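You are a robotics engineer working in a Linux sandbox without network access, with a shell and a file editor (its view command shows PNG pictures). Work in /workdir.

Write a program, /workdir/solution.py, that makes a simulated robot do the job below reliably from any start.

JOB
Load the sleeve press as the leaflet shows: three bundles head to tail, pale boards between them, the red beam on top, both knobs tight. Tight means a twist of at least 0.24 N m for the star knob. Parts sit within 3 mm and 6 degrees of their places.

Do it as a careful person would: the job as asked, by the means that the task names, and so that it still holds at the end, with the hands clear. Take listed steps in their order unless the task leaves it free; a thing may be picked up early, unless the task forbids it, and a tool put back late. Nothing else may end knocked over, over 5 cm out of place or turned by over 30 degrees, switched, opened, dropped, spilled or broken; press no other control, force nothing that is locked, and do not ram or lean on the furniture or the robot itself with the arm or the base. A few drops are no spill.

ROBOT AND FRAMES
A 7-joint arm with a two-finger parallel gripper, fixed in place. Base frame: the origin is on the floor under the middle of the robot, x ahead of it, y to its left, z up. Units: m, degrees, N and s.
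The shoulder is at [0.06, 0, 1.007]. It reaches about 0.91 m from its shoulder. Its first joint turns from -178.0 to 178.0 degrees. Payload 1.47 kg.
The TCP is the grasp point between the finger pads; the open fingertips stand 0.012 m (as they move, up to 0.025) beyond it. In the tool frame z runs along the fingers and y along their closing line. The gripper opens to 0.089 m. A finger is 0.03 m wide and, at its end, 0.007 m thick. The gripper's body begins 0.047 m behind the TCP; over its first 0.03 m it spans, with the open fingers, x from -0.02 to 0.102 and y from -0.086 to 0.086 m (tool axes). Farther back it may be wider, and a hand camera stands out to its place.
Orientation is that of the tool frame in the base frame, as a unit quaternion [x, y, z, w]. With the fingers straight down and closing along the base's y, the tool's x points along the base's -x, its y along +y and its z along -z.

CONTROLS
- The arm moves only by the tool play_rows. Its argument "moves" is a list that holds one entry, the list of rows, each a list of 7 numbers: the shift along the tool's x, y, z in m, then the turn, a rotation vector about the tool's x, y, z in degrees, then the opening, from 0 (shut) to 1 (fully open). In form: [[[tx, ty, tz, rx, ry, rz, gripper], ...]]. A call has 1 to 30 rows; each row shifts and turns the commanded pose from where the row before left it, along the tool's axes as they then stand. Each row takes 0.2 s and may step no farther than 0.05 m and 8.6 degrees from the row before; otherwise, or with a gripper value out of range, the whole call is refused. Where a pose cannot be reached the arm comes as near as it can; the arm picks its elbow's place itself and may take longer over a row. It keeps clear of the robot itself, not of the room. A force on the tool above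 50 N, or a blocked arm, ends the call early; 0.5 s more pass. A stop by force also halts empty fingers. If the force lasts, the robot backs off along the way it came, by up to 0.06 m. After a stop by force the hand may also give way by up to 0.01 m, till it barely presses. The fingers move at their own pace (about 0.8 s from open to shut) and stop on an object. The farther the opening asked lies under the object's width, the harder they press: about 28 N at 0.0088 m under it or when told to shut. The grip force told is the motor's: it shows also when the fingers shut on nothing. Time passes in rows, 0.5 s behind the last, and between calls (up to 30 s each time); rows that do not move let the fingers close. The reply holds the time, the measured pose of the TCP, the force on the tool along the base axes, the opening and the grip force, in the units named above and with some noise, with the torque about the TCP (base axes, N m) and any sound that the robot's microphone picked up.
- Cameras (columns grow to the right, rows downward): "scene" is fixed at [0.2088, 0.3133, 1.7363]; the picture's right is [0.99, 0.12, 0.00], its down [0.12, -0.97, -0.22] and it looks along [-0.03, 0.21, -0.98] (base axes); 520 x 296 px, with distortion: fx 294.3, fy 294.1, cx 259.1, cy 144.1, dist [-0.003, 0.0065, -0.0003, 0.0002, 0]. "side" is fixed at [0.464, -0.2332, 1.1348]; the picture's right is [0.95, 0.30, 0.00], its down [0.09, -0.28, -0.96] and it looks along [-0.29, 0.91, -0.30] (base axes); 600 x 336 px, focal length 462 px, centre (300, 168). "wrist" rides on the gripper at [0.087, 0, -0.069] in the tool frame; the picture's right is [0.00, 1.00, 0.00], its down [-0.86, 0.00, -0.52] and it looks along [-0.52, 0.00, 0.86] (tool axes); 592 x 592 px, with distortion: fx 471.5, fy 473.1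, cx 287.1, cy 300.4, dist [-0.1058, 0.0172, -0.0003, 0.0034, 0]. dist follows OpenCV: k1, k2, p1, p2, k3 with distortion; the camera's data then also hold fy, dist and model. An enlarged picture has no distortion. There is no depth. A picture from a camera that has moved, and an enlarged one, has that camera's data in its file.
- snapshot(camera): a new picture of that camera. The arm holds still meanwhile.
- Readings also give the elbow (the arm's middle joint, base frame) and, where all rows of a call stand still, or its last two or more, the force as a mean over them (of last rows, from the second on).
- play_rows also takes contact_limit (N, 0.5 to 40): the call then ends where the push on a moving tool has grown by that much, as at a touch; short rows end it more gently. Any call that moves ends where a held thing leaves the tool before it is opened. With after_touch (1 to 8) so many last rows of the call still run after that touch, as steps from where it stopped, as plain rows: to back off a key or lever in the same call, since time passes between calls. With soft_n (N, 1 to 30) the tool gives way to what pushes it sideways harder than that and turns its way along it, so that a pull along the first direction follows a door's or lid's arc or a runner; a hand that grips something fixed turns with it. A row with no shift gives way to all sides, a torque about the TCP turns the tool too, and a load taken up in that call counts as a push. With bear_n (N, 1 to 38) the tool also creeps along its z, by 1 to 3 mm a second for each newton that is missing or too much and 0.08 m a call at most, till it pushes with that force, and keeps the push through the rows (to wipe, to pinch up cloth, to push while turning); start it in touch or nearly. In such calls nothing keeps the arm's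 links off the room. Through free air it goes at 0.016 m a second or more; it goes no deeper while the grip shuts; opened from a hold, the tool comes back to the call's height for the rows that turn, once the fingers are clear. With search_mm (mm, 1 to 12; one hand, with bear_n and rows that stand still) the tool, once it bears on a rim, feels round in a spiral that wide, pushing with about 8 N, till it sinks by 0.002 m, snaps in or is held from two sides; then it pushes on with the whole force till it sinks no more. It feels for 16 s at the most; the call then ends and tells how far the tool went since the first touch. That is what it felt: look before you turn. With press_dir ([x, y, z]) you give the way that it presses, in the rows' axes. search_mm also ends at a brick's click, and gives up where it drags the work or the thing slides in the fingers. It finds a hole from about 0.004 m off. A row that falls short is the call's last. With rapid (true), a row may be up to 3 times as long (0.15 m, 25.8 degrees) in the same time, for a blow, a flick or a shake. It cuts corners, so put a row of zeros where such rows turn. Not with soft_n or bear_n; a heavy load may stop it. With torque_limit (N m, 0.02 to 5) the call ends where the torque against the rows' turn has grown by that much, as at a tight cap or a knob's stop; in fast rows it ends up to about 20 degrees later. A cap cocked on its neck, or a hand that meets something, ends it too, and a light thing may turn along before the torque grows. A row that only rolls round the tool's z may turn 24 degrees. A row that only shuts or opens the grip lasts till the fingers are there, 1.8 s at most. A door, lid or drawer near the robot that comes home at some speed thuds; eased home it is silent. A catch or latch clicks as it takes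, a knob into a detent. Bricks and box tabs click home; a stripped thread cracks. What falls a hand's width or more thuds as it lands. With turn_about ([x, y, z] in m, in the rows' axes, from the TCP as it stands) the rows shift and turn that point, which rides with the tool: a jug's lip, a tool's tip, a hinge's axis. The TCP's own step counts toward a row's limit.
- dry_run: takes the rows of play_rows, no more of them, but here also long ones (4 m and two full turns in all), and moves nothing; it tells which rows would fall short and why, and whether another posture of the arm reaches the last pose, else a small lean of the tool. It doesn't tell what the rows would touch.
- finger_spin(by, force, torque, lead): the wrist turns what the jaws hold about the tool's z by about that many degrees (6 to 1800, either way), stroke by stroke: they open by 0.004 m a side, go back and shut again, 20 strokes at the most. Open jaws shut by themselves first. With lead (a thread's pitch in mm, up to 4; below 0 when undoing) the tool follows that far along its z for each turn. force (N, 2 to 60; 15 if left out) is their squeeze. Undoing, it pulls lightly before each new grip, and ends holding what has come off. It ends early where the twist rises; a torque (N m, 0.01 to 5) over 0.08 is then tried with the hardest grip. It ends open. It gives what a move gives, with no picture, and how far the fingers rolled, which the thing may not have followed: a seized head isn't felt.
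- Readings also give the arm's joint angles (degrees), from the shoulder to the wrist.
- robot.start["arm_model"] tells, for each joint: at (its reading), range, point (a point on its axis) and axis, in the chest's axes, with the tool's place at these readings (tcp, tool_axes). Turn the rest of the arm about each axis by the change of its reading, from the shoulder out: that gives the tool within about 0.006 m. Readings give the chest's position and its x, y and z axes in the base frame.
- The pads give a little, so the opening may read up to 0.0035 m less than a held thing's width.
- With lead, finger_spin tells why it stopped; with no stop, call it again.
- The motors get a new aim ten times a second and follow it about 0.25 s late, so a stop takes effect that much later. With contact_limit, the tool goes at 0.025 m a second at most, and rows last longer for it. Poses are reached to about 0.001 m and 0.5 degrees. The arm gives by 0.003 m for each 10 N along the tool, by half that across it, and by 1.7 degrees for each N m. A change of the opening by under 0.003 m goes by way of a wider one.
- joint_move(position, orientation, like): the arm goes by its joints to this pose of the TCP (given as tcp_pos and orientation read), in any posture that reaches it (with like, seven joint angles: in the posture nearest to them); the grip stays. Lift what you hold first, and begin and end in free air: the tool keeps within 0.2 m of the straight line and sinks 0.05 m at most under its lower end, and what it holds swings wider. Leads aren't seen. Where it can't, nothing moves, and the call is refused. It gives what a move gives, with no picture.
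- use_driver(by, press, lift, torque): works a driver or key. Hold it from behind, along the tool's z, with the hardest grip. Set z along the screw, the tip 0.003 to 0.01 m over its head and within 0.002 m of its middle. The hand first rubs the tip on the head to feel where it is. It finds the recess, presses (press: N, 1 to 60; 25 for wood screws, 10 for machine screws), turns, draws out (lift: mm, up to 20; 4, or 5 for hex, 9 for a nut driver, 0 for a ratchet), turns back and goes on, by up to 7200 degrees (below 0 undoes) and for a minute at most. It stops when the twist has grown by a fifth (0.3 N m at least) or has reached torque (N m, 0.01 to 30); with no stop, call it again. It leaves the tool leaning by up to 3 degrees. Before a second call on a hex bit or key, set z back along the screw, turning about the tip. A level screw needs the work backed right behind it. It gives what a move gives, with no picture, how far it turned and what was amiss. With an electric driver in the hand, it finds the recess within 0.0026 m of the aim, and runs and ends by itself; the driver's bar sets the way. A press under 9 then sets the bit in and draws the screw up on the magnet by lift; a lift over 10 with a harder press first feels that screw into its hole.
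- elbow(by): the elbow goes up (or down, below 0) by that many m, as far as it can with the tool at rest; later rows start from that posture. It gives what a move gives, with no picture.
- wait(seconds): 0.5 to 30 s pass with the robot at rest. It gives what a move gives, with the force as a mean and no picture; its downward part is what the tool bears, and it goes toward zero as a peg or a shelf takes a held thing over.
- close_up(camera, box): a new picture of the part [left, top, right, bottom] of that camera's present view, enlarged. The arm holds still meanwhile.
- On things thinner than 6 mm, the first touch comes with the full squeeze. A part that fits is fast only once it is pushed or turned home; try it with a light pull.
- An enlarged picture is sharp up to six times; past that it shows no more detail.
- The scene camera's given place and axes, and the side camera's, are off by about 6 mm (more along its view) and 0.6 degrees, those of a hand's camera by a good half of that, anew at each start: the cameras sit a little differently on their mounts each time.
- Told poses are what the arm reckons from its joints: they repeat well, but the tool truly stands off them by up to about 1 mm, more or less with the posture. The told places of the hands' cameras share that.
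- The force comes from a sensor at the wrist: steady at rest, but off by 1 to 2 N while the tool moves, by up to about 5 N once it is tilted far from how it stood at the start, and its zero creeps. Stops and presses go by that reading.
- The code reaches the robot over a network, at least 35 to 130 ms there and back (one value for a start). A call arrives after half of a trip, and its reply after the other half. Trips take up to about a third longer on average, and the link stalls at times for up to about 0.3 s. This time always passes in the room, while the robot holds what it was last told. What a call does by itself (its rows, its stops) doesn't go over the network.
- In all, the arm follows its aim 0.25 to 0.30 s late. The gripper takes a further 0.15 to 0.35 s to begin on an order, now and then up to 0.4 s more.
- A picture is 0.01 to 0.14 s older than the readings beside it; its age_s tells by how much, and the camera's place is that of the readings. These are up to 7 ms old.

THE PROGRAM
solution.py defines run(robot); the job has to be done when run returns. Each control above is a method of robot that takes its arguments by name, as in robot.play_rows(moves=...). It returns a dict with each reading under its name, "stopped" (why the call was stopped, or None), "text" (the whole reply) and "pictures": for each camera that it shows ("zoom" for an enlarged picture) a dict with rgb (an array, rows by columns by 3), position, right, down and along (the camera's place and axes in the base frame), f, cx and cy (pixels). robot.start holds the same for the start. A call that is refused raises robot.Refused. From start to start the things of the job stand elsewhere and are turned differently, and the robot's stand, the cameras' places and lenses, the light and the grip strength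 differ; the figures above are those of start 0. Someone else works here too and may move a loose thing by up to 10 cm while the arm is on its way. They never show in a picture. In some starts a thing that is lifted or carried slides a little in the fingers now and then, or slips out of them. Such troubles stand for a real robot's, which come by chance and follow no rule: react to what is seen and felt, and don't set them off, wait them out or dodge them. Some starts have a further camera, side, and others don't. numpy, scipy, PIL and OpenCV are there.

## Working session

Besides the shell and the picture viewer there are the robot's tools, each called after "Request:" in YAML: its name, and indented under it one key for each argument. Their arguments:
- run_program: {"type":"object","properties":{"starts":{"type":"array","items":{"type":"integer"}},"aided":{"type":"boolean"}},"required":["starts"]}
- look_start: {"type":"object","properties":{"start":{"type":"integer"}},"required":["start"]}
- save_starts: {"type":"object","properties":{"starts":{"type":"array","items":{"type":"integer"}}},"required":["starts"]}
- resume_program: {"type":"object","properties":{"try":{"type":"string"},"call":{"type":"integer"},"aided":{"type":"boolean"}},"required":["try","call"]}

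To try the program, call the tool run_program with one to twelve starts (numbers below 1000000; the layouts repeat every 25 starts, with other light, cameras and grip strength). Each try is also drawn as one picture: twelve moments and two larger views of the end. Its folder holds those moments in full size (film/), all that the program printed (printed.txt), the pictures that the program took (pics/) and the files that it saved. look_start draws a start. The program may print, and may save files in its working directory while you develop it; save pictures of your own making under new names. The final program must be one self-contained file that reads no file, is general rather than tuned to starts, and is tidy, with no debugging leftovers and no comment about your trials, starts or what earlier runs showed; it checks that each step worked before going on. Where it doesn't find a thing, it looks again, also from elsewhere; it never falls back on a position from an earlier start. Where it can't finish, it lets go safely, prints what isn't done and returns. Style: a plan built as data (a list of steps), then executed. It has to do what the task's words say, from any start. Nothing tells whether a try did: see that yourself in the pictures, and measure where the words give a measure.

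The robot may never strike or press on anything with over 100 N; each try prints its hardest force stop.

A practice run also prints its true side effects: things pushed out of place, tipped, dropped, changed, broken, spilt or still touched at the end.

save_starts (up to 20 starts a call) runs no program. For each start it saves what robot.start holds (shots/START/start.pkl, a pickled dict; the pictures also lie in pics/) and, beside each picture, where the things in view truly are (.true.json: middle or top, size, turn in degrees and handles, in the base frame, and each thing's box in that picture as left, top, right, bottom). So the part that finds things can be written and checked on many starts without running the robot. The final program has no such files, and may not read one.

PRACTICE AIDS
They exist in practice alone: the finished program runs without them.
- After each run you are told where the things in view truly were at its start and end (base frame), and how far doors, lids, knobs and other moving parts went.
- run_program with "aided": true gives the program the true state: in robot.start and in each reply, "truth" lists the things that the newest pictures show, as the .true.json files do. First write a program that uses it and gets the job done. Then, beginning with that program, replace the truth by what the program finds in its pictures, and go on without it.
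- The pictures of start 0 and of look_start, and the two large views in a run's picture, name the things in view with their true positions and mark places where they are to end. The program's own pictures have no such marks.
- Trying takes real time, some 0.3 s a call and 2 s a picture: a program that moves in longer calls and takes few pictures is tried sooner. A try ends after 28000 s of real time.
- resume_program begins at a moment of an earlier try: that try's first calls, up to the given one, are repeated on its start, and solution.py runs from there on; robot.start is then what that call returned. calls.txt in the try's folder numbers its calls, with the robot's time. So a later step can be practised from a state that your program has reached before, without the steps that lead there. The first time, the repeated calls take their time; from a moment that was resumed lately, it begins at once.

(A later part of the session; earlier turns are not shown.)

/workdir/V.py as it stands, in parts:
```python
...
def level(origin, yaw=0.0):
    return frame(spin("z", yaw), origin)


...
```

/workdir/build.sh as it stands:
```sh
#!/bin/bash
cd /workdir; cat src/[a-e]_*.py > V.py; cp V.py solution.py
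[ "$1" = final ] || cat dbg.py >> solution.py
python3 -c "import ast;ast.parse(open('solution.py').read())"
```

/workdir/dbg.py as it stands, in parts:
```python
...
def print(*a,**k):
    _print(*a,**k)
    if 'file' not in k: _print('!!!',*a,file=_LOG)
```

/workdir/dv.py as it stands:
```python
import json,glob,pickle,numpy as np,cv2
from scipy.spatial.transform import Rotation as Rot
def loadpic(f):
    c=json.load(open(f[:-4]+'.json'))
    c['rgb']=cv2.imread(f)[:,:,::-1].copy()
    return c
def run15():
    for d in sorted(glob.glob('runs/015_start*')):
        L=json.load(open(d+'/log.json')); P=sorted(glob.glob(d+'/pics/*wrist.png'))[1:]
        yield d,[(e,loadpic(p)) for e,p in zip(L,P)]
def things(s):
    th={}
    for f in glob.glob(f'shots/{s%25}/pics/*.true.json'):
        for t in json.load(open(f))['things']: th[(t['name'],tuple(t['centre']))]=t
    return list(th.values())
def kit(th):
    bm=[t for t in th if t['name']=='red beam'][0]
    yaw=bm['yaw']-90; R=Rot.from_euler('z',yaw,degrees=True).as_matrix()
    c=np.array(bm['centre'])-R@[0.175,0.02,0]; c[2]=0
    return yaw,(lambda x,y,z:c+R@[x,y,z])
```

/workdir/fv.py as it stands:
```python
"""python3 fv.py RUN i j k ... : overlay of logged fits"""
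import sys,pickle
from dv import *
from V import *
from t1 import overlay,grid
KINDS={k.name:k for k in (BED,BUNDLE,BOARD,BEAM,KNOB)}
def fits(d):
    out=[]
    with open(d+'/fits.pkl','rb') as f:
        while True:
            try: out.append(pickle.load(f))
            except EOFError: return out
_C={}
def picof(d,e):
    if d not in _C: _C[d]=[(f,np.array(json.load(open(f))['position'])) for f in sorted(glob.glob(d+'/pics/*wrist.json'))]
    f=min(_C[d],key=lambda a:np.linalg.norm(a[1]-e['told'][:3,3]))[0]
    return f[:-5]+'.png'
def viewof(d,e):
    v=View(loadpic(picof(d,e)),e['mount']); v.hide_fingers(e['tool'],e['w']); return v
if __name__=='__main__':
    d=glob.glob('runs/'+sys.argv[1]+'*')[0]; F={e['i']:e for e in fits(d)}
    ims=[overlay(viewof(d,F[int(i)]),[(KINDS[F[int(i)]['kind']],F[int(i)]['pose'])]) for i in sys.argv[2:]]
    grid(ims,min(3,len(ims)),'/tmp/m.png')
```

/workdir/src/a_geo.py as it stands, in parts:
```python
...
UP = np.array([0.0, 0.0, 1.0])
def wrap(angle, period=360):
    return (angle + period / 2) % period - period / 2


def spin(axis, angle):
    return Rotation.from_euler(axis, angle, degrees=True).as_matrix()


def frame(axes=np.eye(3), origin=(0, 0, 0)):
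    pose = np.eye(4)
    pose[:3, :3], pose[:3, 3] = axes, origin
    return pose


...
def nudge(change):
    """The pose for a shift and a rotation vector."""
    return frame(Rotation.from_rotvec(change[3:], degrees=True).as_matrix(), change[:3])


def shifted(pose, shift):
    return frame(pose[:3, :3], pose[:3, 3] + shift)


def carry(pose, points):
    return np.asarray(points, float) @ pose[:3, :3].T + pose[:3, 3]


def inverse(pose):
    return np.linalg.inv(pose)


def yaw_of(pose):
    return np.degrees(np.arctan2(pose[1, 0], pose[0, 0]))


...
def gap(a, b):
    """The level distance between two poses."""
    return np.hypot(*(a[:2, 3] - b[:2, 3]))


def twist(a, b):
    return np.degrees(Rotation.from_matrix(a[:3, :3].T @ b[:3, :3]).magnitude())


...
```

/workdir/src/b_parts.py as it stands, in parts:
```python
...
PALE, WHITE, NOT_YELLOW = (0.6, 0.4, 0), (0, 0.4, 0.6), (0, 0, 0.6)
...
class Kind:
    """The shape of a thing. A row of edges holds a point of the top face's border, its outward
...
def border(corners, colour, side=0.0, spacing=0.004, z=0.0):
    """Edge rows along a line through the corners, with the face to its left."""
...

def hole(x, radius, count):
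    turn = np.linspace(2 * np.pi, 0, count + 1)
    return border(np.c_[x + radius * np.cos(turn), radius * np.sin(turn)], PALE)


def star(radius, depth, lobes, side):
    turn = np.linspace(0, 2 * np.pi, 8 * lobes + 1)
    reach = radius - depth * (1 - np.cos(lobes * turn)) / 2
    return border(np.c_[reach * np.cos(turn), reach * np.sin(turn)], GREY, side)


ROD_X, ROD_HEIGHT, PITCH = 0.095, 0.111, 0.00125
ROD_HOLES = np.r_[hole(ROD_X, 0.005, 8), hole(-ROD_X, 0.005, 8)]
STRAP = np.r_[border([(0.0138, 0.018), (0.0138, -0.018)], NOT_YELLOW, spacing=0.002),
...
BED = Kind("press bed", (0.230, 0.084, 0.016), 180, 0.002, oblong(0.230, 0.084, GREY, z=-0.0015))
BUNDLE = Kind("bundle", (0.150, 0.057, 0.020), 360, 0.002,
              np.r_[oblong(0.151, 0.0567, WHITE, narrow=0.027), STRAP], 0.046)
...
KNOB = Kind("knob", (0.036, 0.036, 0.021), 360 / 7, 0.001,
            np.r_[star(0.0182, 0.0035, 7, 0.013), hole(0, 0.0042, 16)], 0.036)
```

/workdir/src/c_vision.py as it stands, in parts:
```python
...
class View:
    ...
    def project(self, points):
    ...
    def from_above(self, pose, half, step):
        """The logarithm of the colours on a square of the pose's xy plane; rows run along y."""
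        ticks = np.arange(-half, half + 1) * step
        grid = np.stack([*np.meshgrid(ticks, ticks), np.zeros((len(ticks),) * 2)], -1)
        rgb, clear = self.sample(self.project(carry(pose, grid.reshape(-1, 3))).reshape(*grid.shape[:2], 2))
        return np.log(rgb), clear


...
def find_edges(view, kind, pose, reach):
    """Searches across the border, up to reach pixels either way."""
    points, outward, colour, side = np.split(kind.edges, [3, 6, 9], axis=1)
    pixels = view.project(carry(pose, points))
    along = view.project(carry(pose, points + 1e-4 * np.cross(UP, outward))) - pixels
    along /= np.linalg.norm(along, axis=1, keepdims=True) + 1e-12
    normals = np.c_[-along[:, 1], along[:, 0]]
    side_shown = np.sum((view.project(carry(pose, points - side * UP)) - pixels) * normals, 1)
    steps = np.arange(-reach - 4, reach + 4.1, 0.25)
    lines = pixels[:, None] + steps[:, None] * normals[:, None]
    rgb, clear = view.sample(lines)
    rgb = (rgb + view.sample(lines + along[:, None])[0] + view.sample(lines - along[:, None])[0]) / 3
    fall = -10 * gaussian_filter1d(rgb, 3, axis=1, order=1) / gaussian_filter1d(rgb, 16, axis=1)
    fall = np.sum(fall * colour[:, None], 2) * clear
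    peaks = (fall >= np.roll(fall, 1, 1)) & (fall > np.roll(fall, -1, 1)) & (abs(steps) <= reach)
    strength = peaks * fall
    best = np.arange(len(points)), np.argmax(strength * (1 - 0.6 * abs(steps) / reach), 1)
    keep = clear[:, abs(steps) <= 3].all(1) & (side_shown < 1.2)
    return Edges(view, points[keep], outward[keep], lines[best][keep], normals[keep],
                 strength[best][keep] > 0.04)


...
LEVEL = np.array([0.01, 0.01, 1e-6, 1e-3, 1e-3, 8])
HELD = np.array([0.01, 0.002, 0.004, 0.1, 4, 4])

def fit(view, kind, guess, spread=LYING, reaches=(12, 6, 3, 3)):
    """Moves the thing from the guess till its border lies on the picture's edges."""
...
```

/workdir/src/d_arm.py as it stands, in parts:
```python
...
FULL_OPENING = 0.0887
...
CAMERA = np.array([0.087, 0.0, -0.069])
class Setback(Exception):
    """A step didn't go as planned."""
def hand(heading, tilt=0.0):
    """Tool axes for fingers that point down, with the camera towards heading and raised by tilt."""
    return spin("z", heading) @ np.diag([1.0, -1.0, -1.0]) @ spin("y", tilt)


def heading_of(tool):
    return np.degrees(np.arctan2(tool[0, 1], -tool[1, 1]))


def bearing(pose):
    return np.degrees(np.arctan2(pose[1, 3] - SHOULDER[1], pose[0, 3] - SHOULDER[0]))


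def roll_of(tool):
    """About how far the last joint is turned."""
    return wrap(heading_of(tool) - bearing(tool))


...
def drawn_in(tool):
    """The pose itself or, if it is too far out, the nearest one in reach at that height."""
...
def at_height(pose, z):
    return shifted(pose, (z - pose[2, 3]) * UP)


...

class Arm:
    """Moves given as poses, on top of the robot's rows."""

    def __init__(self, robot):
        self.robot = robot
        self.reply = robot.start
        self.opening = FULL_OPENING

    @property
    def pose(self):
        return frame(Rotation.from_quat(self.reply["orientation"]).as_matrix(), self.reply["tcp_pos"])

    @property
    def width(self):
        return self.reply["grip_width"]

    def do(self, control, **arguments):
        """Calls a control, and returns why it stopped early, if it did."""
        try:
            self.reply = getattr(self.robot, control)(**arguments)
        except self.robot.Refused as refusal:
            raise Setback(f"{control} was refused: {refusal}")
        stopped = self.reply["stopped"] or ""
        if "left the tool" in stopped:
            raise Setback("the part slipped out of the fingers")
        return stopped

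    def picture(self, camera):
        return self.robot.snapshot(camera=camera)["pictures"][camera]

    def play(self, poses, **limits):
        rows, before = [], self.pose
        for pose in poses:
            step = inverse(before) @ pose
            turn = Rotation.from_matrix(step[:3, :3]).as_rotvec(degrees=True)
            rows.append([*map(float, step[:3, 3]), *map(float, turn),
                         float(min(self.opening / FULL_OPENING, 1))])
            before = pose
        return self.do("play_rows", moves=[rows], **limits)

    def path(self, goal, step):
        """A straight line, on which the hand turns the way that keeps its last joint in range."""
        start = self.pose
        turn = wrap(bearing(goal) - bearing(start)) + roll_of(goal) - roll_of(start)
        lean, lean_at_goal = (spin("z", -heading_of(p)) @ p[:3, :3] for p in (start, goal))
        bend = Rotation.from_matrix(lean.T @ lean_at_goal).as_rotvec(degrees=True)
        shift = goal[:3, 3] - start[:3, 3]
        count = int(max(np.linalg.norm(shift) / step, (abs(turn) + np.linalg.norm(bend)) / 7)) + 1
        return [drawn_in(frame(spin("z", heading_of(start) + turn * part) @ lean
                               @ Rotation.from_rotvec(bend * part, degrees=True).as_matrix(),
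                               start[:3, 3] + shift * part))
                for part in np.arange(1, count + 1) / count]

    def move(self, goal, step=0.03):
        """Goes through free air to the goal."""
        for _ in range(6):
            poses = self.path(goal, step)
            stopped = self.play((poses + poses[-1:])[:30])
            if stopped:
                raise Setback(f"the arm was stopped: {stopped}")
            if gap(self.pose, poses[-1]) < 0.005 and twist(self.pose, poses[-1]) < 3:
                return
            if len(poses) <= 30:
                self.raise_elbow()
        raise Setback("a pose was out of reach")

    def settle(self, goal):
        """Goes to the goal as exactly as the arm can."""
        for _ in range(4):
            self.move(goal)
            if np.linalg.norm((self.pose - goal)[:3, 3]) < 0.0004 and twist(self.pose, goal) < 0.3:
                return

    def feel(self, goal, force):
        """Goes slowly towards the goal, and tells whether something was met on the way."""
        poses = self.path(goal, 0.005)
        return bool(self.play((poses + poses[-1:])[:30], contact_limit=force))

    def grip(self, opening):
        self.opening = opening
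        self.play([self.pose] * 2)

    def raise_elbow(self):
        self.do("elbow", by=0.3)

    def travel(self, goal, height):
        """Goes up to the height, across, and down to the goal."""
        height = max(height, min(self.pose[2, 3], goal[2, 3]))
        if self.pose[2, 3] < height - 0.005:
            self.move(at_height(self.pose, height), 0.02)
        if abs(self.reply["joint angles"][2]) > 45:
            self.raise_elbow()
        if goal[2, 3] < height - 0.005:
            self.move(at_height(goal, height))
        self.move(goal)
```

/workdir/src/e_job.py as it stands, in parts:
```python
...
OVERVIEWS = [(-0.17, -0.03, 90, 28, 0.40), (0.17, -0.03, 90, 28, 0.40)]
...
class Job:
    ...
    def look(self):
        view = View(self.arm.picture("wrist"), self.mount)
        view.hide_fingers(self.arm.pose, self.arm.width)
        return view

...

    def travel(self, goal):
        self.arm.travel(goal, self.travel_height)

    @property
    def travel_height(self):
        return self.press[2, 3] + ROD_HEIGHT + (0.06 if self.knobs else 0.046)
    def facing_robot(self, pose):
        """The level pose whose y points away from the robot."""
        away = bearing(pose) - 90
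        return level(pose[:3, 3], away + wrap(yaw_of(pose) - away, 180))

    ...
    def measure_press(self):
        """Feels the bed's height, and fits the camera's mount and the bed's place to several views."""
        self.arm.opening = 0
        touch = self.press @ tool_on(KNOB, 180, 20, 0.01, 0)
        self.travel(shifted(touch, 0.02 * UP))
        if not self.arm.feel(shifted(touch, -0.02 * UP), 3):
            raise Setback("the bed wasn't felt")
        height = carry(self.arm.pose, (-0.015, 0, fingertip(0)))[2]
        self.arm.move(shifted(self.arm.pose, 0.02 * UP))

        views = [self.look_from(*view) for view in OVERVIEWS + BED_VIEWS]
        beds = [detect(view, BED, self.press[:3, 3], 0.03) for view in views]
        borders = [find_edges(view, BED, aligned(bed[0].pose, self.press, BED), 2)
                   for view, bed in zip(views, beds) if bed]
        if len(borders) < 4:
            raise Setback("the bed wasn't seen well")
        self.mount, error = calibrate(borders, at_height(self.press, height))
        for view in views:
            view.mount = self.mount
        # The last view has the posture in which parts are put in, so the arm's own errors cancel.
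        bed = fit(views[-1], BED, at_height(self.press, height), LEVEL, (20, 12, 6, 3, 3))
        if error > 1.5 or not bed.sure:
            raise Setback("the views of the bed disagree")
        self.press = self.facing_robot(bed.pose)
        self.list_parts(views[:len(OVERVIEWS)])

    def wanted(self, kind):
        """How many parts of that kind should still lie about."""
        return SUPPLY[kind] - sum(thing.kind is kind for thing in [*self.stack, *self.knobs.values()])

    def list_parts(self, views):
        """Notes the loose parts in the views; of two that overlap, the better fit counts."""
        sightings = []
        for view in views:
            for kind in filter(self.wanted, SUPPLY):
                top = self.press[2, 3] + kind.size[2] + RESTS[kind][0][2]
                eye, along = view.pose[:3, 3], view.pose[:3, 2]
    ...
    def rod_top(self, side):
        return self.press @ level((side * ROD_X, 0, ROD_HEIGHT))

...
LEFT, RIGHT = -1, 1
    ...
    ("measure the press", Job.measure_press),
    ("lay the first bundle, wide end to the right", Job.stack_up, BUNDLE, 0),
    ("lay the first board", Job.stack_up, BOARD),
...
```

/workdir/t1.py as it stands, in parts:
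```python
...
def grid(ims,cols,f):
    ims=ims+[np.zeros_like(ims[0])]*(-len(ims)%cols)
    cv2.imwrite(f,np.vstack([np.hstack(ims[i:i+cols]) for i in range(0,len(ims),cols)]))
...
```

Request:
resume_program:
  try: "020_start4"
  call: 58

```text
start 4: the program ran to its end; ended at 144 s after 36 calls; force stops 0; side effects: fp board1 is still touched; picture: runs/021_start4/film.png
truly, at the start (base frame, m): yellow strapped bundle middle [0.387, 0.46, 0.762], turned -87.0 degrees; pale pressing board middle [0.555, 0.532, 0.767], turned 0.0 degrees; yellow strapped bundle middle [0.387, 0.27, 0.762], turned -92.0 degrees; pale pressing board middle [0.555, 0.447, 0.767], turned 0.0 degrees; yellow strapped bundle middle [0.387, 0.08, 0.762], turned -86.0 degrees; red beam middle [0.555, 0.095, 0.77], turned 0.0 degrees; star knob middle [0.505, 0.01, 0.762], turned -90.0 degrees; star knob middle [0.59, 0.01, 0.762], turned -90.0 degrees; iron press bed middle [0.535, 0.27, 0.816], turned -90.0 degrees; press kit board middle [0.505, 0.27, 0.751], turned -90.0 degrees
truly, at the end (base frame, m): yellow strapped bundle middle [0.535, 0.271, 0.778], turned -90.0 degrees; pale pressing board middle [0.555, 0.532, 0.767], turned 0.0 degrees; yellow strapped bundle middle [0.387, 0.27, 0.762], turned -92.0 degrees; pale pressing board middle [0.535, 0.27, 0.91], turned 90.0 degrees; yellow strapped bundle middle [0.387, 0.08, 0.762], turned -86.0 degrees; red beam middle [0.555, 0.095, 0.77], turned 0.0 degrees; star knob middle [0.505, 0.01, 0.762], turned -90.0 degrees; star knob middle [0.59, 0.01, 0.762], turned -90.0 degrees; iron press bed middle [0.535, 0.27, 0.816], turned -90.0 degrees; press kit board middle [0.505, 0.27, 0.751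], turned -90.0 degrees; press leaflet middle [0.817, 0.142, 0.873], turned -95.0 degrees
still (0, 0, 0) [-0.  -0.3 -0.1] [ 0.07 -0.07 -0.09]
still (0, 0, 0) [-0.  -0.3 -0.2] [ 0.07 -0.07 -0.09]
up (0, 0, 20) [ 0.2 -0.  -0.4] [ 0.4  -0.24 -0.07]
down (0, 0, 0) [-0.3  0.  -0.4] [ 0.4  -0.24 -0.07]
still (0, 0, 0) [-0.2  0.2 -0.3] [ 0.4  -0.08 -0.07]
up (0, 0, 20) [ 0.1 -0.3  0. ] [ 0.4  -0.24 -0.07]
down (0, 0, 0) [-0.2 -0.3 -0.3] [ 0.4  -0.08 -0.07]
still (0, 0, 0) [-0.1 -0.2 -0.2] [ 0.4  -0.08 -0.07]
small (0.5, 0, 0) [-0.6 -0.2 -0.2] [ 0.4  -0.08 -0.07]
small (1, 0, 0) [-0.1 -0.5 -0.4] [ 0.4  -0.08 -0.07]
small (1.5, 0, 0) [-0.7 -0.6 -0.5] [ 0.4  -0.08 -0.07]
small (1, 0, 0) [-0.2 -0.6 -0.4] [ 0.4  -0.08 -0.07]
small (0.5, 0, 0) [ 0.3 -0.6 -0.5] [ 0.4  -0.08 -0.07]
small (0, 0, 0) [-0.2 -0.1 -0.9] [ 0.4  -0.08 -0.07]
small (0, 0.5, 0) [-0.1 -0.6 -0.9] [ 0.4  -0.08 -0.07]
small (0, 1, 0) [-0.2 -0.1 -0.1] [ 0.4  -0.08 -0.07]
small (0, 1.5, 0) [-0.2 -0.7 -0.4] [ 0.4  -0.08 -0.07]
small (0, 1, 0) [-0.2 -0.1 -0.3] [ 0.4  -0.08 -0.07]
small (0, 0.5, 0) [-0.2  0.3 -0.3] [ 0.4  -0.08 -0.07]
small (0, 0, 0) [-0.2 -0.2 -0.3] [ 0.4  -0.08 -0.07]
down (1, 0, 0) [-0.3 -0.3 -0.4] [ 0.4  -0.08 -0.07]
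down (0, 1, 0) [-0.1 -0.5 -0.6] [ 0.4  -0.08 -0.07]
down (-1, 0, 0) [-0.8 -0.7 -0.1] [ 0.4  -0.08 -0.07]
down (0, -1, 0) [-0.2 -0.7 -0.2] [ 0.4  -0.08 -0.07]
down (0, 0, 0) [-0.3 -0.5 -0.9] [ 0.4  -0.08 -0.07]
step (0, 0, -2) [-0.3 -0.4 -0.2] [ 0.4  -0.08 -0.07]
step (0, 0, -4) [-0.5 -0.5 -0.7] [ 0.38 -0.23 -0.15]
step (0, 0, -6) [-0.6 -0.3 -0.8] [ 0.4  -0.08 -0.07]
step (0, 0, -8) [-0.8 -0.7 -0.6] [ 0.4  -0.08 -0.07]
rise (0, 0, 0) [-0.7 -0.7 -0.7] [ 0.4  -0.08 -0.07]
rise (0, 0, 20) [-0.8 -1.2 -0.5] [ 0.4  -0.24 -0.07]
rise (0, 0, 40) [-0.2 -1.2 -0.1] [ 0.38 -0.07 -0.15]
slow (0, 0, 30) [-1.3 -1.4 -0.5] [ 0.4  -0.24 -0.07]
slow (0, 0, 20) [-1.1 -1.  -0.9] [ 0.4  -0.08 -0.07]
slow (0, 0, 10) [-0.9 -1.2 -0.8] [ 0.4  -0.24 -0.07]
slow (0, 0, 0) [-1.  -0.8 -0.4] [ 0.4  -0.08 -0.07]
```

```bash
cd /workdir && grep -B1 raise_elbow runs/020_start4/dbg.txt | grep -o ' [0-9]* t[0-9]* [a-z_]*\|J\[[^]]*\]' | paste - - | head -24; grep -o 'J\[[^]]*\]' runs/020_start4/dbg.txt | awk 'NR%14==0' | tr '\n' ' '; cat t8.py | head -50
```

```text
 226 t371 move	J[54, 13, -46, 114, 11, 48, 3]
 227 t372 raise_elbow	J[54, 13, -46, 115, 11, 48, 3]
 251 t416 move	J[126, -26, -108, 113, -33, 54, 33]
 252 t418 raise_elbow	J[137, -17, -122, 114, -21, 50, 25]
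 265 t434 raise_elbow	J[172, -22, -136, 104, -11, 56, -51]
 276 t450 move	J[123, 4, -122, 127, 4, 55, -6]
 277 t451 raise_elbow	J[123, 4, -122, 127, 4, 55, -6]
 290 t598 move	J[174, -42, -117, 84, -38, 76, 152]
 291 t599 raise_elbow	J[174, -42, -118, 84, -38, 76, 152]
 302 t616 move	J[117, -51, -92, 102, -52, 81, 31]
 303 t618 raise_elbow	J[141, -18, -135, 105, -14, 63, 7]
 321 t772 move	J[140, -19, -114, 110, -19, 63, 155]
 322 t773 raise_elbow	J[148, -15, -124, 111, -14, 62, 151]
 331 t808 move	J[134, -28, -103, 110, -30, 67, 84]
 332 t810 raise_elbow	J[157, -12, -134, 111, -10, 61, 70]
 339 t844 move	J[170, -50, -106, 83, -48, 82, 77]
 340 t845 raise_elbow	J[175, -42, -118, 84, -38, 76, 72]
 349 t879 move	J[131, -40, -94, 108, -42, 74, 0]
 350 t881 raise_elbow	J[147, -16, -122, 110, -15, 63, -19]
 358 t915 move	J[168, -58, -98, 82, -57, 88, -7]
 359 t916 raise_elbow	J[174, -43, -117, 84, -38, 77, -16]
J[39, 17, 14, 114, 7, 40, -46] J[20, 25, 6, 116, 17, 34, -78] J[15, 15, 12, 113, 21, 45, -78] J[59, 44, -19, 87, -2, 36, 48] J[23, 13, 3, 111, 23, 49, -79] J[25, 21, 1, 116, 20, 38, -79] J[19, 15, 7, 113, 24, 46, -80] J[9, -24, -3, 148, 14, 56, -96] J[15, 23, -5, 121, 1, 28, 10] J[35, 10, -26, 115, 4, 48, 7] J[32, 21, -22, 120, 11, 33, 3] J[52, 19, -25, 103, 18, 58, -71] J[140, -38, -126, 118, -50, 40, 45] J[127, 4, -126, 126, 3, 55, -5] J[173, -45, -116, 87, -41, 74, 24] J[117, -51, -92, 102, -52, 81, 31] J[144, -23, -118, 114, -24, 57, 158] J[175, -42, -119, 84, -37, 76, 151] J[133, -43, -99, 112, -46, 69, 2] from dv import *
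from V import *
import time
class R: start=pickle.load(open('shots/0/start.pkl','rb'))
for s in range(25):
    th=things(s); yaw,K=kit(th); j=Job(R()); j.press=level(K(0,0,.768),yaw)
    for t in th:
        k={'yellow':BUNDLE,'pale':BOARD,'red':BEAM,'star':KNOB}.get(t['name'].split()[0])
        if k: j.loose.append(Thing(k,level([*t['centre'][:2],t['foot_top_z'][1]],t['yaw'])))
    out=[]; t0=time.time()
    for kind,y in ((BUNDLE,0),(BOARD,0),(BUNDLE,180),(BOARD,0),(BUNDLE,0),(BEAM,0),(KNOB,-1),(KNOB,1)):
        h=sum(t.kind.size[2] for t in j.stack)+kind.size[2]
        places=[j.press@level((0,0,h),t) for t in np.arange(y,y+360,kind.period)] if kind is not KNOB else [shifted(j.rod_top(y),.021*UP)]
        parts=sorted((p for p in j.loose if p.kind is kind),key=j.precedence)
        for i,p in enumerate(parts):
            g=j.plan_grip(p,places)
            if g: break
        if g:
            tk,pt=p.pose@g.tool,g.place@g.tool
            out.append(f"{kind.name[:2]}{i or ''} {wrap(heading_of(tk)-yaw):.0f}>{wrap(heading_of(pt)-yaw):.0f} t{np.degrees(np.arcsin(tk[2,0])):.0f} {g.tool[0,3]*1000:.0f},{g.tool[2,3]*1000:.0f}{'n' if g.opening-kind.width<.01 else ''}")
        else: out.append(kind.name+' NONE '+str(bool(j.plan_grip(p,j.rests(p)))))
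        j.loose.remove(p)
        if kind is not KNOB: j.stack.append(Thing(kind,places[0]))
    print(s,' | '.join(out),round(time.time()-t0,1))
```

```bash
cd /workdir && cp -r src src_bak1 && python3 - <<'E'
p='src/d_arm.py'; s=open(p).read()
a=s.index('class Arm:')
s=s[:a]+'''class Arm:
    """Moves given as poses, on top of the robot's rows."""

    def __init__(self, robot):
        self.robot = robot
        self.reply = robot.start
        self.aim = self.pose      # the commanded pose, from which the next rows count
        self.opening = FULL_OPENING

    @property
    def pose(self):
        return frame(Rotation.from_quat(self.reply["orientation"]).as_matrix(), self.reply["tcp_pos"])

    @property
    def width(self):
        return self.reply["grip_width"]

    def do(self, control, **arguments):
        """Calls a control, and returns why it stopped early, if it did."""
        try:
            self.reply = getattr(self.robot, control)(**arguments)
        except self.robot.Refused as refusal:
            raise Setback(f"{control} was refused: {refusal}")
        self.aim = self.pose
        stopped = self.reply["stopped"] or ""
        if "left the tool" in stopped:
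            raise Setback("the part slipped out of the fingers")
        return stopped

    def picture(self, camera):
        return self.robot.snapshot(camera=camera)["pictures"][camera]

    def play(self, poses, **limits):
        grip = min(self.opening / FULL_OPENING, 1)
        rows = [[*map(float, step_between(a, b)), float(grip)] for a, b in zip([self.aim, *poses], poses)]
        stopped = self.do("play_rows", moves=[rows], **limits)
        # Taking up only a part of what the arm misses by keeps it from hunting round its aim.
        missed = step_between(self.pose, poses[-1])
        if not stopped and np.linalg.norm(missed[:3]) < 0.002 and np.linalg.norm(missed[3:]) < 1.5:
            self.aim = self.pose @ nudge(0.6 * missed)
        return stopped

    def path(self, goal, step):
        """A straight line, on which the hand turns the way that keeps its last joint in range."""
        start = self.aim
        turn = wrap(bearing(goal) - bearing(start)) + roll_of(goal) - roll_of(start)
        lean, lean_at_goal = (spin("z", -heading_of(p)) @ p[:3, :3] for p in (start, goal))
        bend = Rotation.from_matrix(lean.T @ lean_at_goal).as_rotvec(degrees=True)
        shift = goal[:3, 3] - start[:3, 3]
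        count = int(max(np.linalg.norm(shift) / step, (abs(turn) + np.linalg.norm(bend)) / 7)) + 1
        return [drawn_in(frame(spin("z", heading_of(start) + turn * part) @ lean
                               @ Rotation.from_rotvec(bend * part, degrees=True).as_matrix(),
                               start[:3, 3] + shift * part))
                for part in np.arange(1, count + 1) / count]

    def move(self, goal, step=0.03):
        """Goes through free air to the goal."""
        for _ in range(6):
            poses = self.path(goal, step)
            stopped = self.play((poses + poses[-1:])[:30])
            if stopped:
                raise Setback(f"the arm was stopped: {stopped}")
            if gap(self.pose, poses[-1]) < 0.005 and twist(self.pose, poses[-1]) < 3:
                return
        raise Setback("a pose was out of reach")

    def settle(self, goal):
        """Goes to the goal as exactly as the arm can."""
        for _ in range(6):
            self.move(goal)
            if gap(self.pose, goal) < 0.0004 and twist(self.pose, goal) < 0.3:
                return

    def feel(self, goal, force):
        """Goes slowly towards the goal, and tells whether something was met on the way."""
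        poses = self.path(goal, 0.005)
        return bool(self.play((poses + poses[-1:])[:30], contact_limit=force))

    def grip(self, opening):
        self.opening = opening
        self.play([self.aim] * 2)

    def rise_to(self, height):
        if self.pose[2, 3] < height - 0.005:
            self.move(at_height(self.aim, height), 0.02)

    def unwind(self, height):
        """Puts the elbow back over the line from shoulder to hand, if it has wandered off."""
        if abs(self.reply["joint angles"][2]) > 30:
            self.rise_to(height + 0.06)
            self.do("joint_move", position=self.reply["tcp_pos"], orientation=self.reply["orientation"],
                    like=[float(bearing(self.pose)), 10, 0, 110, 0, 50, float(-roll_of(self.pose))])

    def travel(self, goal, height):
        """Goes up to the height, across, and down to the goal."""
        height = max(height, min(self.pose[2, 3], goal[2, 3]))
        self.rise_to(height)
        if goal[2, 3] < height - 0.005:
            self.move(at_height(goal, height))
        self.move(goal)

'''
open(p,'w').write(s)

p='src/a_geo.py'; s=open(p).read()
s=s.replace('''def shifted(pose, shift):''','''def step_between(a, b):
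    """The shift and the rotation vector, in a's axes, that lead from a to b."""
    step = inverse(a) @ b
    return np.r_[step[:3, 3], Rotation.from_matrix(step[:3, :3]).as_rotvec(degrees=True)]


def shifted(pose, shift):''')
s=s.replace('''    return np.degrees(Rotation.from_matrix(a[:3, :3].T @ b[:3, :3]).magnitude())''','''    return np.linalg.norm(step_between(a, b)[3:])''')
open(p,'w').write(s)

p='src/c_vision.py'; s=open(p).read()
s=s.replace('''    side_shown = np.sum((view.project(carry(pose, points - side * UP)) - pixels) * normals, 1)
''','''    side_shown = np.sum((view.project(carry(pose, points - side * UP)) - pixels) * normals, 1)
    points = points - side * UP * (side_shown[:, None] > 0)
    pixels = view.project(carry(pose, points))
''').replace("(side_shown < 1.2)","(side_shown < 8)")
open(p,'w').write(s)

p='src/b_parts.py'; s=open(p).read()
s=s.replace('''def hole(x, radius, count):
    turn = np.linspace(2 * np.pi, 0, count + 1)
    return border(np.c_[x + radius * np.cos(turn), radius * np.sin(turn)], PALE)
''','''def disc(x, radius, count):
    turn = np.linspace(0, 2 * np.pi, count + 1)
    return border(np.c_[x + radius * np.cos(turn), radius * np.sin(turn)], PALE)


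def hole(x, radius, count):
    return disc(x, radius, count) * [1, 1, 1, -1, -1, 1, 1, 1, 1, 1]
''')
s=s.replace("hole(ROD_X, 0.005, 8), hole(-ROD_X, 0.005, 8)","hole(ROD_X, 0.0055, 8), hole(-ROD_X, 0.0055, 8)")
s=s.replace("star(0.0182, 0.0035, 7, 0.013), hole(0, 0.0042, 16)","star(0.0185, 0.0035, 7, 0.013), hole(0, 0.0043, 16)")
s=s.replace('''BUNDLE = Kind(''','''ROD = Kind("rod", (0.008, 0.008, ROD_HEIGHT), 360, 0.001, disc(0, 0.0031, 32))
BUNDLE = Kind(''')
open(p,'w').write(s)

p='src/e_job.py'; s=open(p).read()
s=s.replace('''    def travel(self, goal):
        self.arm.travel(goal, self.travel_height)
''','''    def travel(self, goal):
        if self.held is None:
            self.arm.unwind(self.travel_height)
        self.arm.travel(goal, self.travel_height)
''')
s=s.replace('''        self.press = self.facing_robot(bed.pose)
        self.list_parts(views[:len(OVERVIEWS)])
''','''        self.press = self.facing_robot(bed.pose)
        self.list_parts(views[:len(OVERVIEWS)])

    def measure_rods(self):
        """Centres the press frame on the rods' tips, seen from as near as a held part's holes."""
        shifts = []
        for side in (LEFT, RIGHT):
            top, axes = self.rod_top(side), hand(yaw_of(self.press) + 180, 20)
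            self.travel(frame(axes, top[:3, 3] + 0.14 * UP - axes @ (CAMERA + self.mount[:3, 3] * 0)))
            tip = fit(self.look(), ROD, top, UPRIGHT)
            shifts.append(tip.pose[:3, 3] - top[:3, 3])
        print(np.round(np.array(shifts) * 1000, 2))
''')
s=s.replace('''    ("lay the first bundle, wide''','''    ("measure the rods", Job.measure_rods),
    ("lay the first bundle, wide''')
open(p,'w').write(s)
p='src/c_vision.py'; s=open(p).read()
s=s.replace("HELD = np","UPRIGHT = np.array([0.003, 0.003, 1e-6, 1e-3, 1e-3, 1e-3])\nHELD = np")
open(p,'w').write(s)
E
sed -i 's/(BED,BUNDLE,BOARD,BEAM,KNOB)/(BED,BUNDLE,BOARD,BEAM,KNOB,ROD)/' fv.py
./build.sh; echo 'PLAN[3:]=[]' >> solution.py
```

```text
(no output)
```

Request:
run_program:
  starts: [7,26,27,43,45,46]

```text
start 7: the program ran to its end; ended at 53 s after 27 calls; force stops 0; side effects: none; picture: runs/022_start7/film.png
truly, at the start (base frame, m): yellow strapped bundle middle [0.125, 0.634, 0.762], turned -42.0 degrees; pale pressing board middle [0.193, 0.804, 0.767], turned 45.0 degrees; yellow strapped bundle middle [0.286, 0.492, 0.762], turned -158.0 degrees; pale pressing board middle [0.253, 0.744, 0.767], turned 45.0 degrees; yellow strapped bundle middle [0.394, 0.366, 0.762], turned -41.0 degrees; red beam middle [0.502, 0.495, 0.77], turned 45.0 degrees; star knob middle [0.527, 0.4, 0.762], turned -45.0 degrees; star knob middle [0.587, 0.46, 0.762], turned -45.0 degrees
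truly, at the end (base frame, m): yellow strapped bundle middle [0.125, 0.634, 0.762], turned -42.0 degrees; pale pressing board middle [0.193, 0.804, 0.767], turned 45.0 degrees; yellow strapped bundle middle [0.286, 0.492, 0.762], turned -158.0 degrees; pale pressing board middle [0.253, 0.744, 0.767], turned 45.0 degrees; yellow strapped bundle middle [0.394, 0.366, 0.762], turned -41.0 degrees; red beam middle [0.502, 0.495, 0.77], turned 45.0 degrees; star knob middle [0.527, 0.4, 0.762], turned -45.0 degrees; star knob middle [0.587, 0.46, 0.762], turned -45.0 degrees; iron press bed middle [0.364, 0.605, 0.816], turned -45.0 degrees; press kit board middle [0.343, 0.583, 0.751], turned -45.0 degrees; press leaflet middle [0.645, 0.79, 0.873], turned -45.0 degrees
[[ 1.01 -0.73  0.  ]
 [-0.76  0.94  0.  ]]
The press is loaded and both knobs are tight.

start 26: the program ran to its end; ended at 50 s after 24 calls; force stops 0; side effects: none; picture: runs/022_start26/film.png
truly, at the start (base frame, m): yellow strapped bundle middle [0.437, 0.51, 0.762], turned -87.0 degrees; pale pressing board middle [0.605, 0.582, 0.767], turned 0.0 degrees; yellow strapped bundle middle [0.437, 0.32, 0.762], turned -92.0 degrees; pale pressing board middle [0.605, 0.497, 0.767], turned 0.0 degrees; yellow strapped bundle middle [0.437, 0.13, 0.762], turned -86.0 degrees; red beam middle [0.605, 0.145, 0.77], turned 0.0 degrees; star knob middle [0.548, 0.043, 0.762], turned -24.0 degrees; star knob middle [0.651, 0.048, 0.762], turned -136.0 degrees; press kit board middle [0.555, 0.32, 0.751], turned -90.0 degrees; iron press bed middle [0.585, 0.32, 0.816], turned -90.0 degrees
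truly, at the end (base frame, m): yellow strapped bundle middle [0.437, 0.51, 0.762], turned -87.0 degrees; pale pressing board middle [0.605, 0.582, 0.767], turned 0.0 degrees; yellow strapped bundle middle [0.437, 0.32, 0.762], turned -92.0 degrees; pale pressing board middle [0.605, 0.497, 0.767], turned 0.0 degrees; yellow strapped bundle middle [0.437, 0.13, 0.762], turned -86.0 degrees; red beam middle [0.605, 0.145, 0.77], turned 0.0 degrees; star knob middle [0.548, 0.043, 0.762], turned -24.0 degrees; star knob middle [0.651, 0.048, 0.762], turned -136.0 degrees; iron press bed middle [0.585, 0.32, 0.816], turned -90.0 degrees; press kit board middle [0.555, 0.32, 0.751], turned -90.0 degrees; press leaflet middle [0.911, 0.267, 0.873], turned -95.0 degrees
[[ 0.74 -1.95 -0.  ]
 [-0.05 -0.55  0.  ]]
The press is loaded and both knobs are tight.

start 27: the program ran to its end; ended at 51 s after 24 calls; force stops 0; side effects: none; picture: runs/022_start27/film.png
truly, at the start (base frame, m): yellow strapped bundle middle [0.387, 0.51, 0.762], turned -87.0 degrees; pale pressing board middle [0.555, 0.582, 0.767], turned 0.0 degrees; yellow strapped bundle middle [0.417, 0.33, 0.762], turned -110.0 degrees; pale pressing board middle [0.555, 0.497, 0.767], turned 0.0 degrees; yellow strapped bundle middle [0.387, 0.13, 0.762], turned -86.0 degrees; red beam middle [0.555, 0.145, 0.77], turned 0.0 degrees; star knob middle [0.505, 0.06, 0.762], turned -90.0 degrees; star knob middle [0.579, 0.055, 0.762], turned -57.0 degrees; press kit board middle [0.505, 0.32, 0.751], turned -90.0 degrees; iron press bed middle [0.535, 0.32, 0.816], turned -90.0 degrees
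truly, at the end (base frame, m): yellow strapped bundle middle [0.387, 0.51, 0.762], turned -87.0 degrees; pale pressing board middle [0.555, 0.582, 0.767], turned 0.0 degrees; yellow strapped bundle middle [0.417, 0.33, 0.762], turned -110.0 degrees; pale pressing board middle [0.555, 0.497, 0.767], turned 0.0 degrees; yellow strapped bundle middle [0.387, 0.13, 0.762], turned -86.0 degrees; red beam middle [0.555, 0.145, 0.77], turned 0.0 degrees; star knob middle [0.505, 0.06, 0.762], turned -90.0 degrees; star knob middle [0.579, 0.055, 0.762], turned -57.0 degrees; iron press bed middle [0.535, 0.32, 0.816], turned -90.0 degrees; press kit board middle [0.505, 0.32, 0.751], turned -90.0 degrees; press leaflet middle [0.849, 0.273, 0.873], turned -98.0 degrees
[[ 0.04 -1.34  0.  ]
 [ 0.1  -0.47  0.  ]]
The press is loaded and both knobs are tight.

start 43: the program ran to its end; ended at 49 s after 24 calls; force stops 0; side effects: none; picture: runs/022_start43/film.png
truly, at the start (base frame, m): yellow strapped bundle middle [-0.016, 0.564, 0.762], turned -42.0 degrees; pale pressing board middle [0.052, 0.733, 0.767], turned 45.0 degrees; yellow strapped bundle middle [0.165, 0.405, 0.762], turned 44.0 degrees; pale pressing board middle [0.112, 0.673, 0.767], turned 45.0 degrees; yellow strapped bundle middle [0.252, 0.295, 0.762], turned -41.0 degrees; red beam middle [0.361, 0.424, 0.77], turned 45.0 degrees; star knob middle [0.372, 0.321, 0.762], turned 162.0 degrees; star knob middle [0.445, 0.389, 0.762], turned -45.0 degrees; iron press bed middle [0.223, 0.534, 0.816], turned -45.0 degrees; press kit board middle [0.202, 0.513, 0.751], turned -45.0 degrees
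truly, at the end (base frame, m): yellow strapped bundle middle [-0.016, 0.564, 0.762], turned -42.0 degrees; pale pressing board middle [0.052, 0.733, 0.767], turned 45.0 degrees; yellow strapped bundle middle [0.165, 0.405, 0.762], turned 44.0 degrees; pale pressing board middle [0.112, 0.673, 0.767], turned 45.0 degrees; yellow strapped bundle middle [0.252, 0.295, 0.762], turned -41.0 degrees; red beam middle [0.361, 0.424, 0.77], turned 45.0 degrees; star knob middle [0.372, 0.321, 0.762], turned 162.0 degrees; star knob middle [0.445, 0.389, 0.762], turned -45.0 degrees; iron press bed middle [0.223, 0.534, 0.816], turned -45.0 degrees; press kit board middle [0.202, 0.513, 0.751], turned -45.0 degrees; press leaflet middle [0.498, 0.693, 0.873], turned -39.0 degrees
[[ 0.62  1.52  0.  ]
 [-0.55  3.03  0.  ]]
The press is loaded and both knobs are tight.

start 45: the program ran to its end; ended at 52 s after 25 calls; force stops 0; side effects: none; picture: runs/022_start45/film.png
truly, at the start (base frame, m): yellow strapped bundle middle [0.387, 0.41, 0.762], turned -87.0 degrees; pale pressing board middle [0.555, 0.482, 0.767], turned 0.0 degrees; yellow strapped bundle middle [0.397, 0.217, 0.762], turned -154.0 degrees; pale pressing board middle [0.555, 0.397, 0.767], turned 0.0 degrees; yellow strapped bundle middle [0.387, 0.03, 0.762], turned -86.0 degrees; red beam middle [0.555, 0.045, 0.77], turned 0.0 degrees; star knob middle [0.505, -0.04, 0.762], turned -90.0 degrees; star knob middle [0.59, -0.04, 0.762], turned -90.0 degrees; iron press bed middle [0.535, 0.22, 0.816], turned -90.0 degrees; press kit board middle [0.505, 0.22, 0.751], turned -90.0 degrees; press leaflet middle [0.817, 0.131, 0.873], turned -93.0 degrees
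truly, at the end (base frame, m): yellow strapped bundle middle [0.387, 0.41, 0.762], turned -87.0 degrees; pale pressing board middle [0.555, 0.482, 0.767], turned 0.0 degrees; yellow strapped bundle middle [0.397, 0.217, 0.762], turned -154.0 degrees; pale pressing board middle [0.555, 0.397, 0.767], turned 0.0 degrees; yellow strapped bundle middle [0.387, 0.03, 0.762], turned -86.0 degrees; red beam middle [0.555, 0.045, 0.77], turned 0.0 degrees; star knob middle [0.505, -0.04, 0.762], turned -90.0 degrees; star knob middle [0.59, -0.04, 0.762], turned -90.0 degrees; iron press bed middle [0.535, 0.22, 0.816], turned -90.0 degrees; press kit board middle [0.505, 0.22, 0.751], turned -90.0 degrees; press leaflet middle [0.817, 0.131, 0.873], turned -93.0 degrees
[[ 0.27 -0.48  0.  ]
 [-0.1   1.21 -0.  ]]
The press is loaded and both knobs are tight.

start 46: the program ran to its end; ended at 52 s after 26 calls; force stops 0; side effects: none; picture: runs/022_start46/film.png
truly, at the start (base frame, m): yellow strapped bundle middle [0.161, 0.599, 0.762], turned -42.0 degrees; pale pressing board middle [0.228, 0.769, 0.767], turned 45.0 degrees; yellow strapped bundle middle [0.295, 0.465, 0.762], turned -47.0 degrees; pale pressing board middle [0.289, 0.709, 0.767], turned 45.0 degrees; yellow strapped bundle middle [0.429, 0.33, 0.762], turned -41.0 degrees; red beam middle [0.537, 0.46, 0.77], turned 45.0 degrees; star knob middle [0.562, 0.364, 0.762], turned -45.0 degrees; star knob middle [0.622, 0.424, 0.762], turned -45.0 degrees; press kit board middle [0.378, 0.548, 0.751], turned -45.0 degrees; iron press bed middle [0.4, 0.569, 0.816], turned -45.0 degrees
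truly, at the end (base frame, m): yellow strapped bundle middle [0.161, 0.599, 0.762], turned -42.0 degrees; pale pressing board middle [0.228, 0.769, 0.767], turned 45.0 degrees; yellow strapped bundle middle [0.295, 0.465, 0.762], turned -47.0 degrees; pale pressing board middle [0.289, 0.709, 0.767], turned 45.0 degrees; yellow strapped bundle middle [0.429, 0.33, 0.762], turned -41.0 degrees; red beam middle [0.537, 0.46, 0.77], turned 45.0 degrees; star knob middle [0.562, 0.364, 0.762], turned -45.0 degrees; star knob middle [0.622, 0.424, 0.762], turned -45.0 degrees; iron press bed middle [0.4, 0.569, 0.816], turned -45.0 degrees; press kit board middle [0.378, 0.548, 0.751], turned -45.0 degrees; press leaflet middle [0.625, 0.769, 0.873], turned -34.0 degrees
[[ 1.32 -0.85 -0.  ]
 [-0.22  0.54 -0.  ]]
The press is loaded and both knobs are tight.
```

```bash
cd /workdir && cat > /tmp/a.py <<'E'
import sys; sys.path.insert(0,'/workdir')
from fv import *
ims=[[],[]]
for d in sorted(glob.glob('runs/'+sys.argv[1]+'*')):
    F=[e for e in fits(d) if e['kind']=='rod']
    yaw,K=kit(things(int(d.split('start')[1]))); T=level(K(0,0,.768),yaw)
    out=[]
    for k,e in enumerate(F[:2]):
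        v=viewof(d,e); P=e['press']; c=e['guess']
        im,_=v.from_above(c,140,0.00007); im=np.clip(np.exp(im)-8,0,255).astype(np.uint8)[::-1,:,::-1].copy()
        q=(inverse(c)@e['pose'])[:2,3]/0.00007
        cv2.circle(im,(140,140),2,(0,0,255),-1); cv2.circle(im,(int(140+q[0]),int(140-q[1])),int(3.1/.07),(0,255,0),1)
        ims[k].append(im); out.append((carry(inverse(T),e['pose'][:3,3])*1000).round(1)); out.append((carry(inverse(T),v.pose[:3,3])*1000).round(0))
    print(d,'press',(carry(inverse(T),P[:3,3])*1000).round(1),round(yaw_of(P)-yaw,2),'rods/cam',*out,'mount',(e['mount'][:3,3]*1000).round(1))
grid(ims[0]+ims[1],len(ims[0]),'/tmp/m.png')
E
python3 /tmp/a.py 022; grep -h joint_move runs/022*/dbg.txt | cut -c1-20,150-330
```

```text
runs/022_start26 press [-0.9  0.3  0.1] 0.05 rods/cam [-93.9   0.9 111.1] [-93.  -1. 244.] [ 94.7   0.3 111.1] [ 97.  -1. 245.] mount [-1.5  0.9  7.5]
runs/022_start27 press [-1.  -0.5  0.8] 0.12 rods/cam [-94.6  -0.6 111.8] [-92.  -0. 256.] [ 94.5  -0.2 111.8] [ 99.  -1. 256.] mount [-0.2  4.6 -3.5]
runs/022_start43 press [ 0.1  0.  -0.1] -0.06 rods/cam [-95.5   1.7 110.9] [-91.   5. 251.] [ 92.6   1.7 110.9] [100.   5. 252.] mount [4.7 5.4 0.2]
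runs/022_start45 press [-1.2  0.6 -0.3] 0.05 rods/cam [-95.7   0.8 110.7] [-97.   3. 250.] [ 92.6   0.6 110.7] [ 93.   3. 250.] mount [ 2.  -0.6 -0.1]
runs/022_start46 press [-0.2 -0.5  0.1] 0.03 rods/cam [-93.7  -0.2 111.1] [-91.  -0. 257.] [ 94.3  -0.2 111.1] [ 98.  -1. 256.] mount [-0.1  5.  -5. ]
runs/022_start7 press [ 0.8 -0.7 -0.2] -0.06 rods/cam [-93.   -0.4 110.8] [-94.  -0. 254.] [ 94.6  -0.7 110.8] [ 96.  -0. 254.] mount [ 0.6  0.9 -3.2]
  11 t23 unwind<trav2454211, 10, 0, 110, 0, 50, 46.45872043256102]} [-169.9 -102.8 296.0 | h89.8 t28.4] w88.8 F[-0.7, -1.1, 0.0] J[24, -1, 30, 110, -26, 57, 66] S0.468 
  20 t37 unwind<trav82854, 10, 0, 110, 0, 50, -117.27499656070768]} [24.2 -12.4 216.6 | h-140.0 t15.2] w88.9 F[-0.6, 0.0, 0.7] J[48, 55, 15, 34, 1, 100, -118] S0.646 
  2 t2 unwind<travel, 0, 110, 0, 50, -156.3911520829912]} [341.5 -338.6 249.1 | h-135.3 t0.0] w88.7 F[0.1, -0.1, -0.1] J[47, -30, -20, 135, -10, 74, -147] S0.365 
  21 t38 unwind<trav08898, 10, 0, 110, 0, 50, -113.84124556972017]} [27.1 -13.8 216.5 | h-140.0 t15.1] w88.7 F[-0.1, -0.1, 0.0] J[51, 54, 15, 35, 1, 99, -114] S0.645 
```

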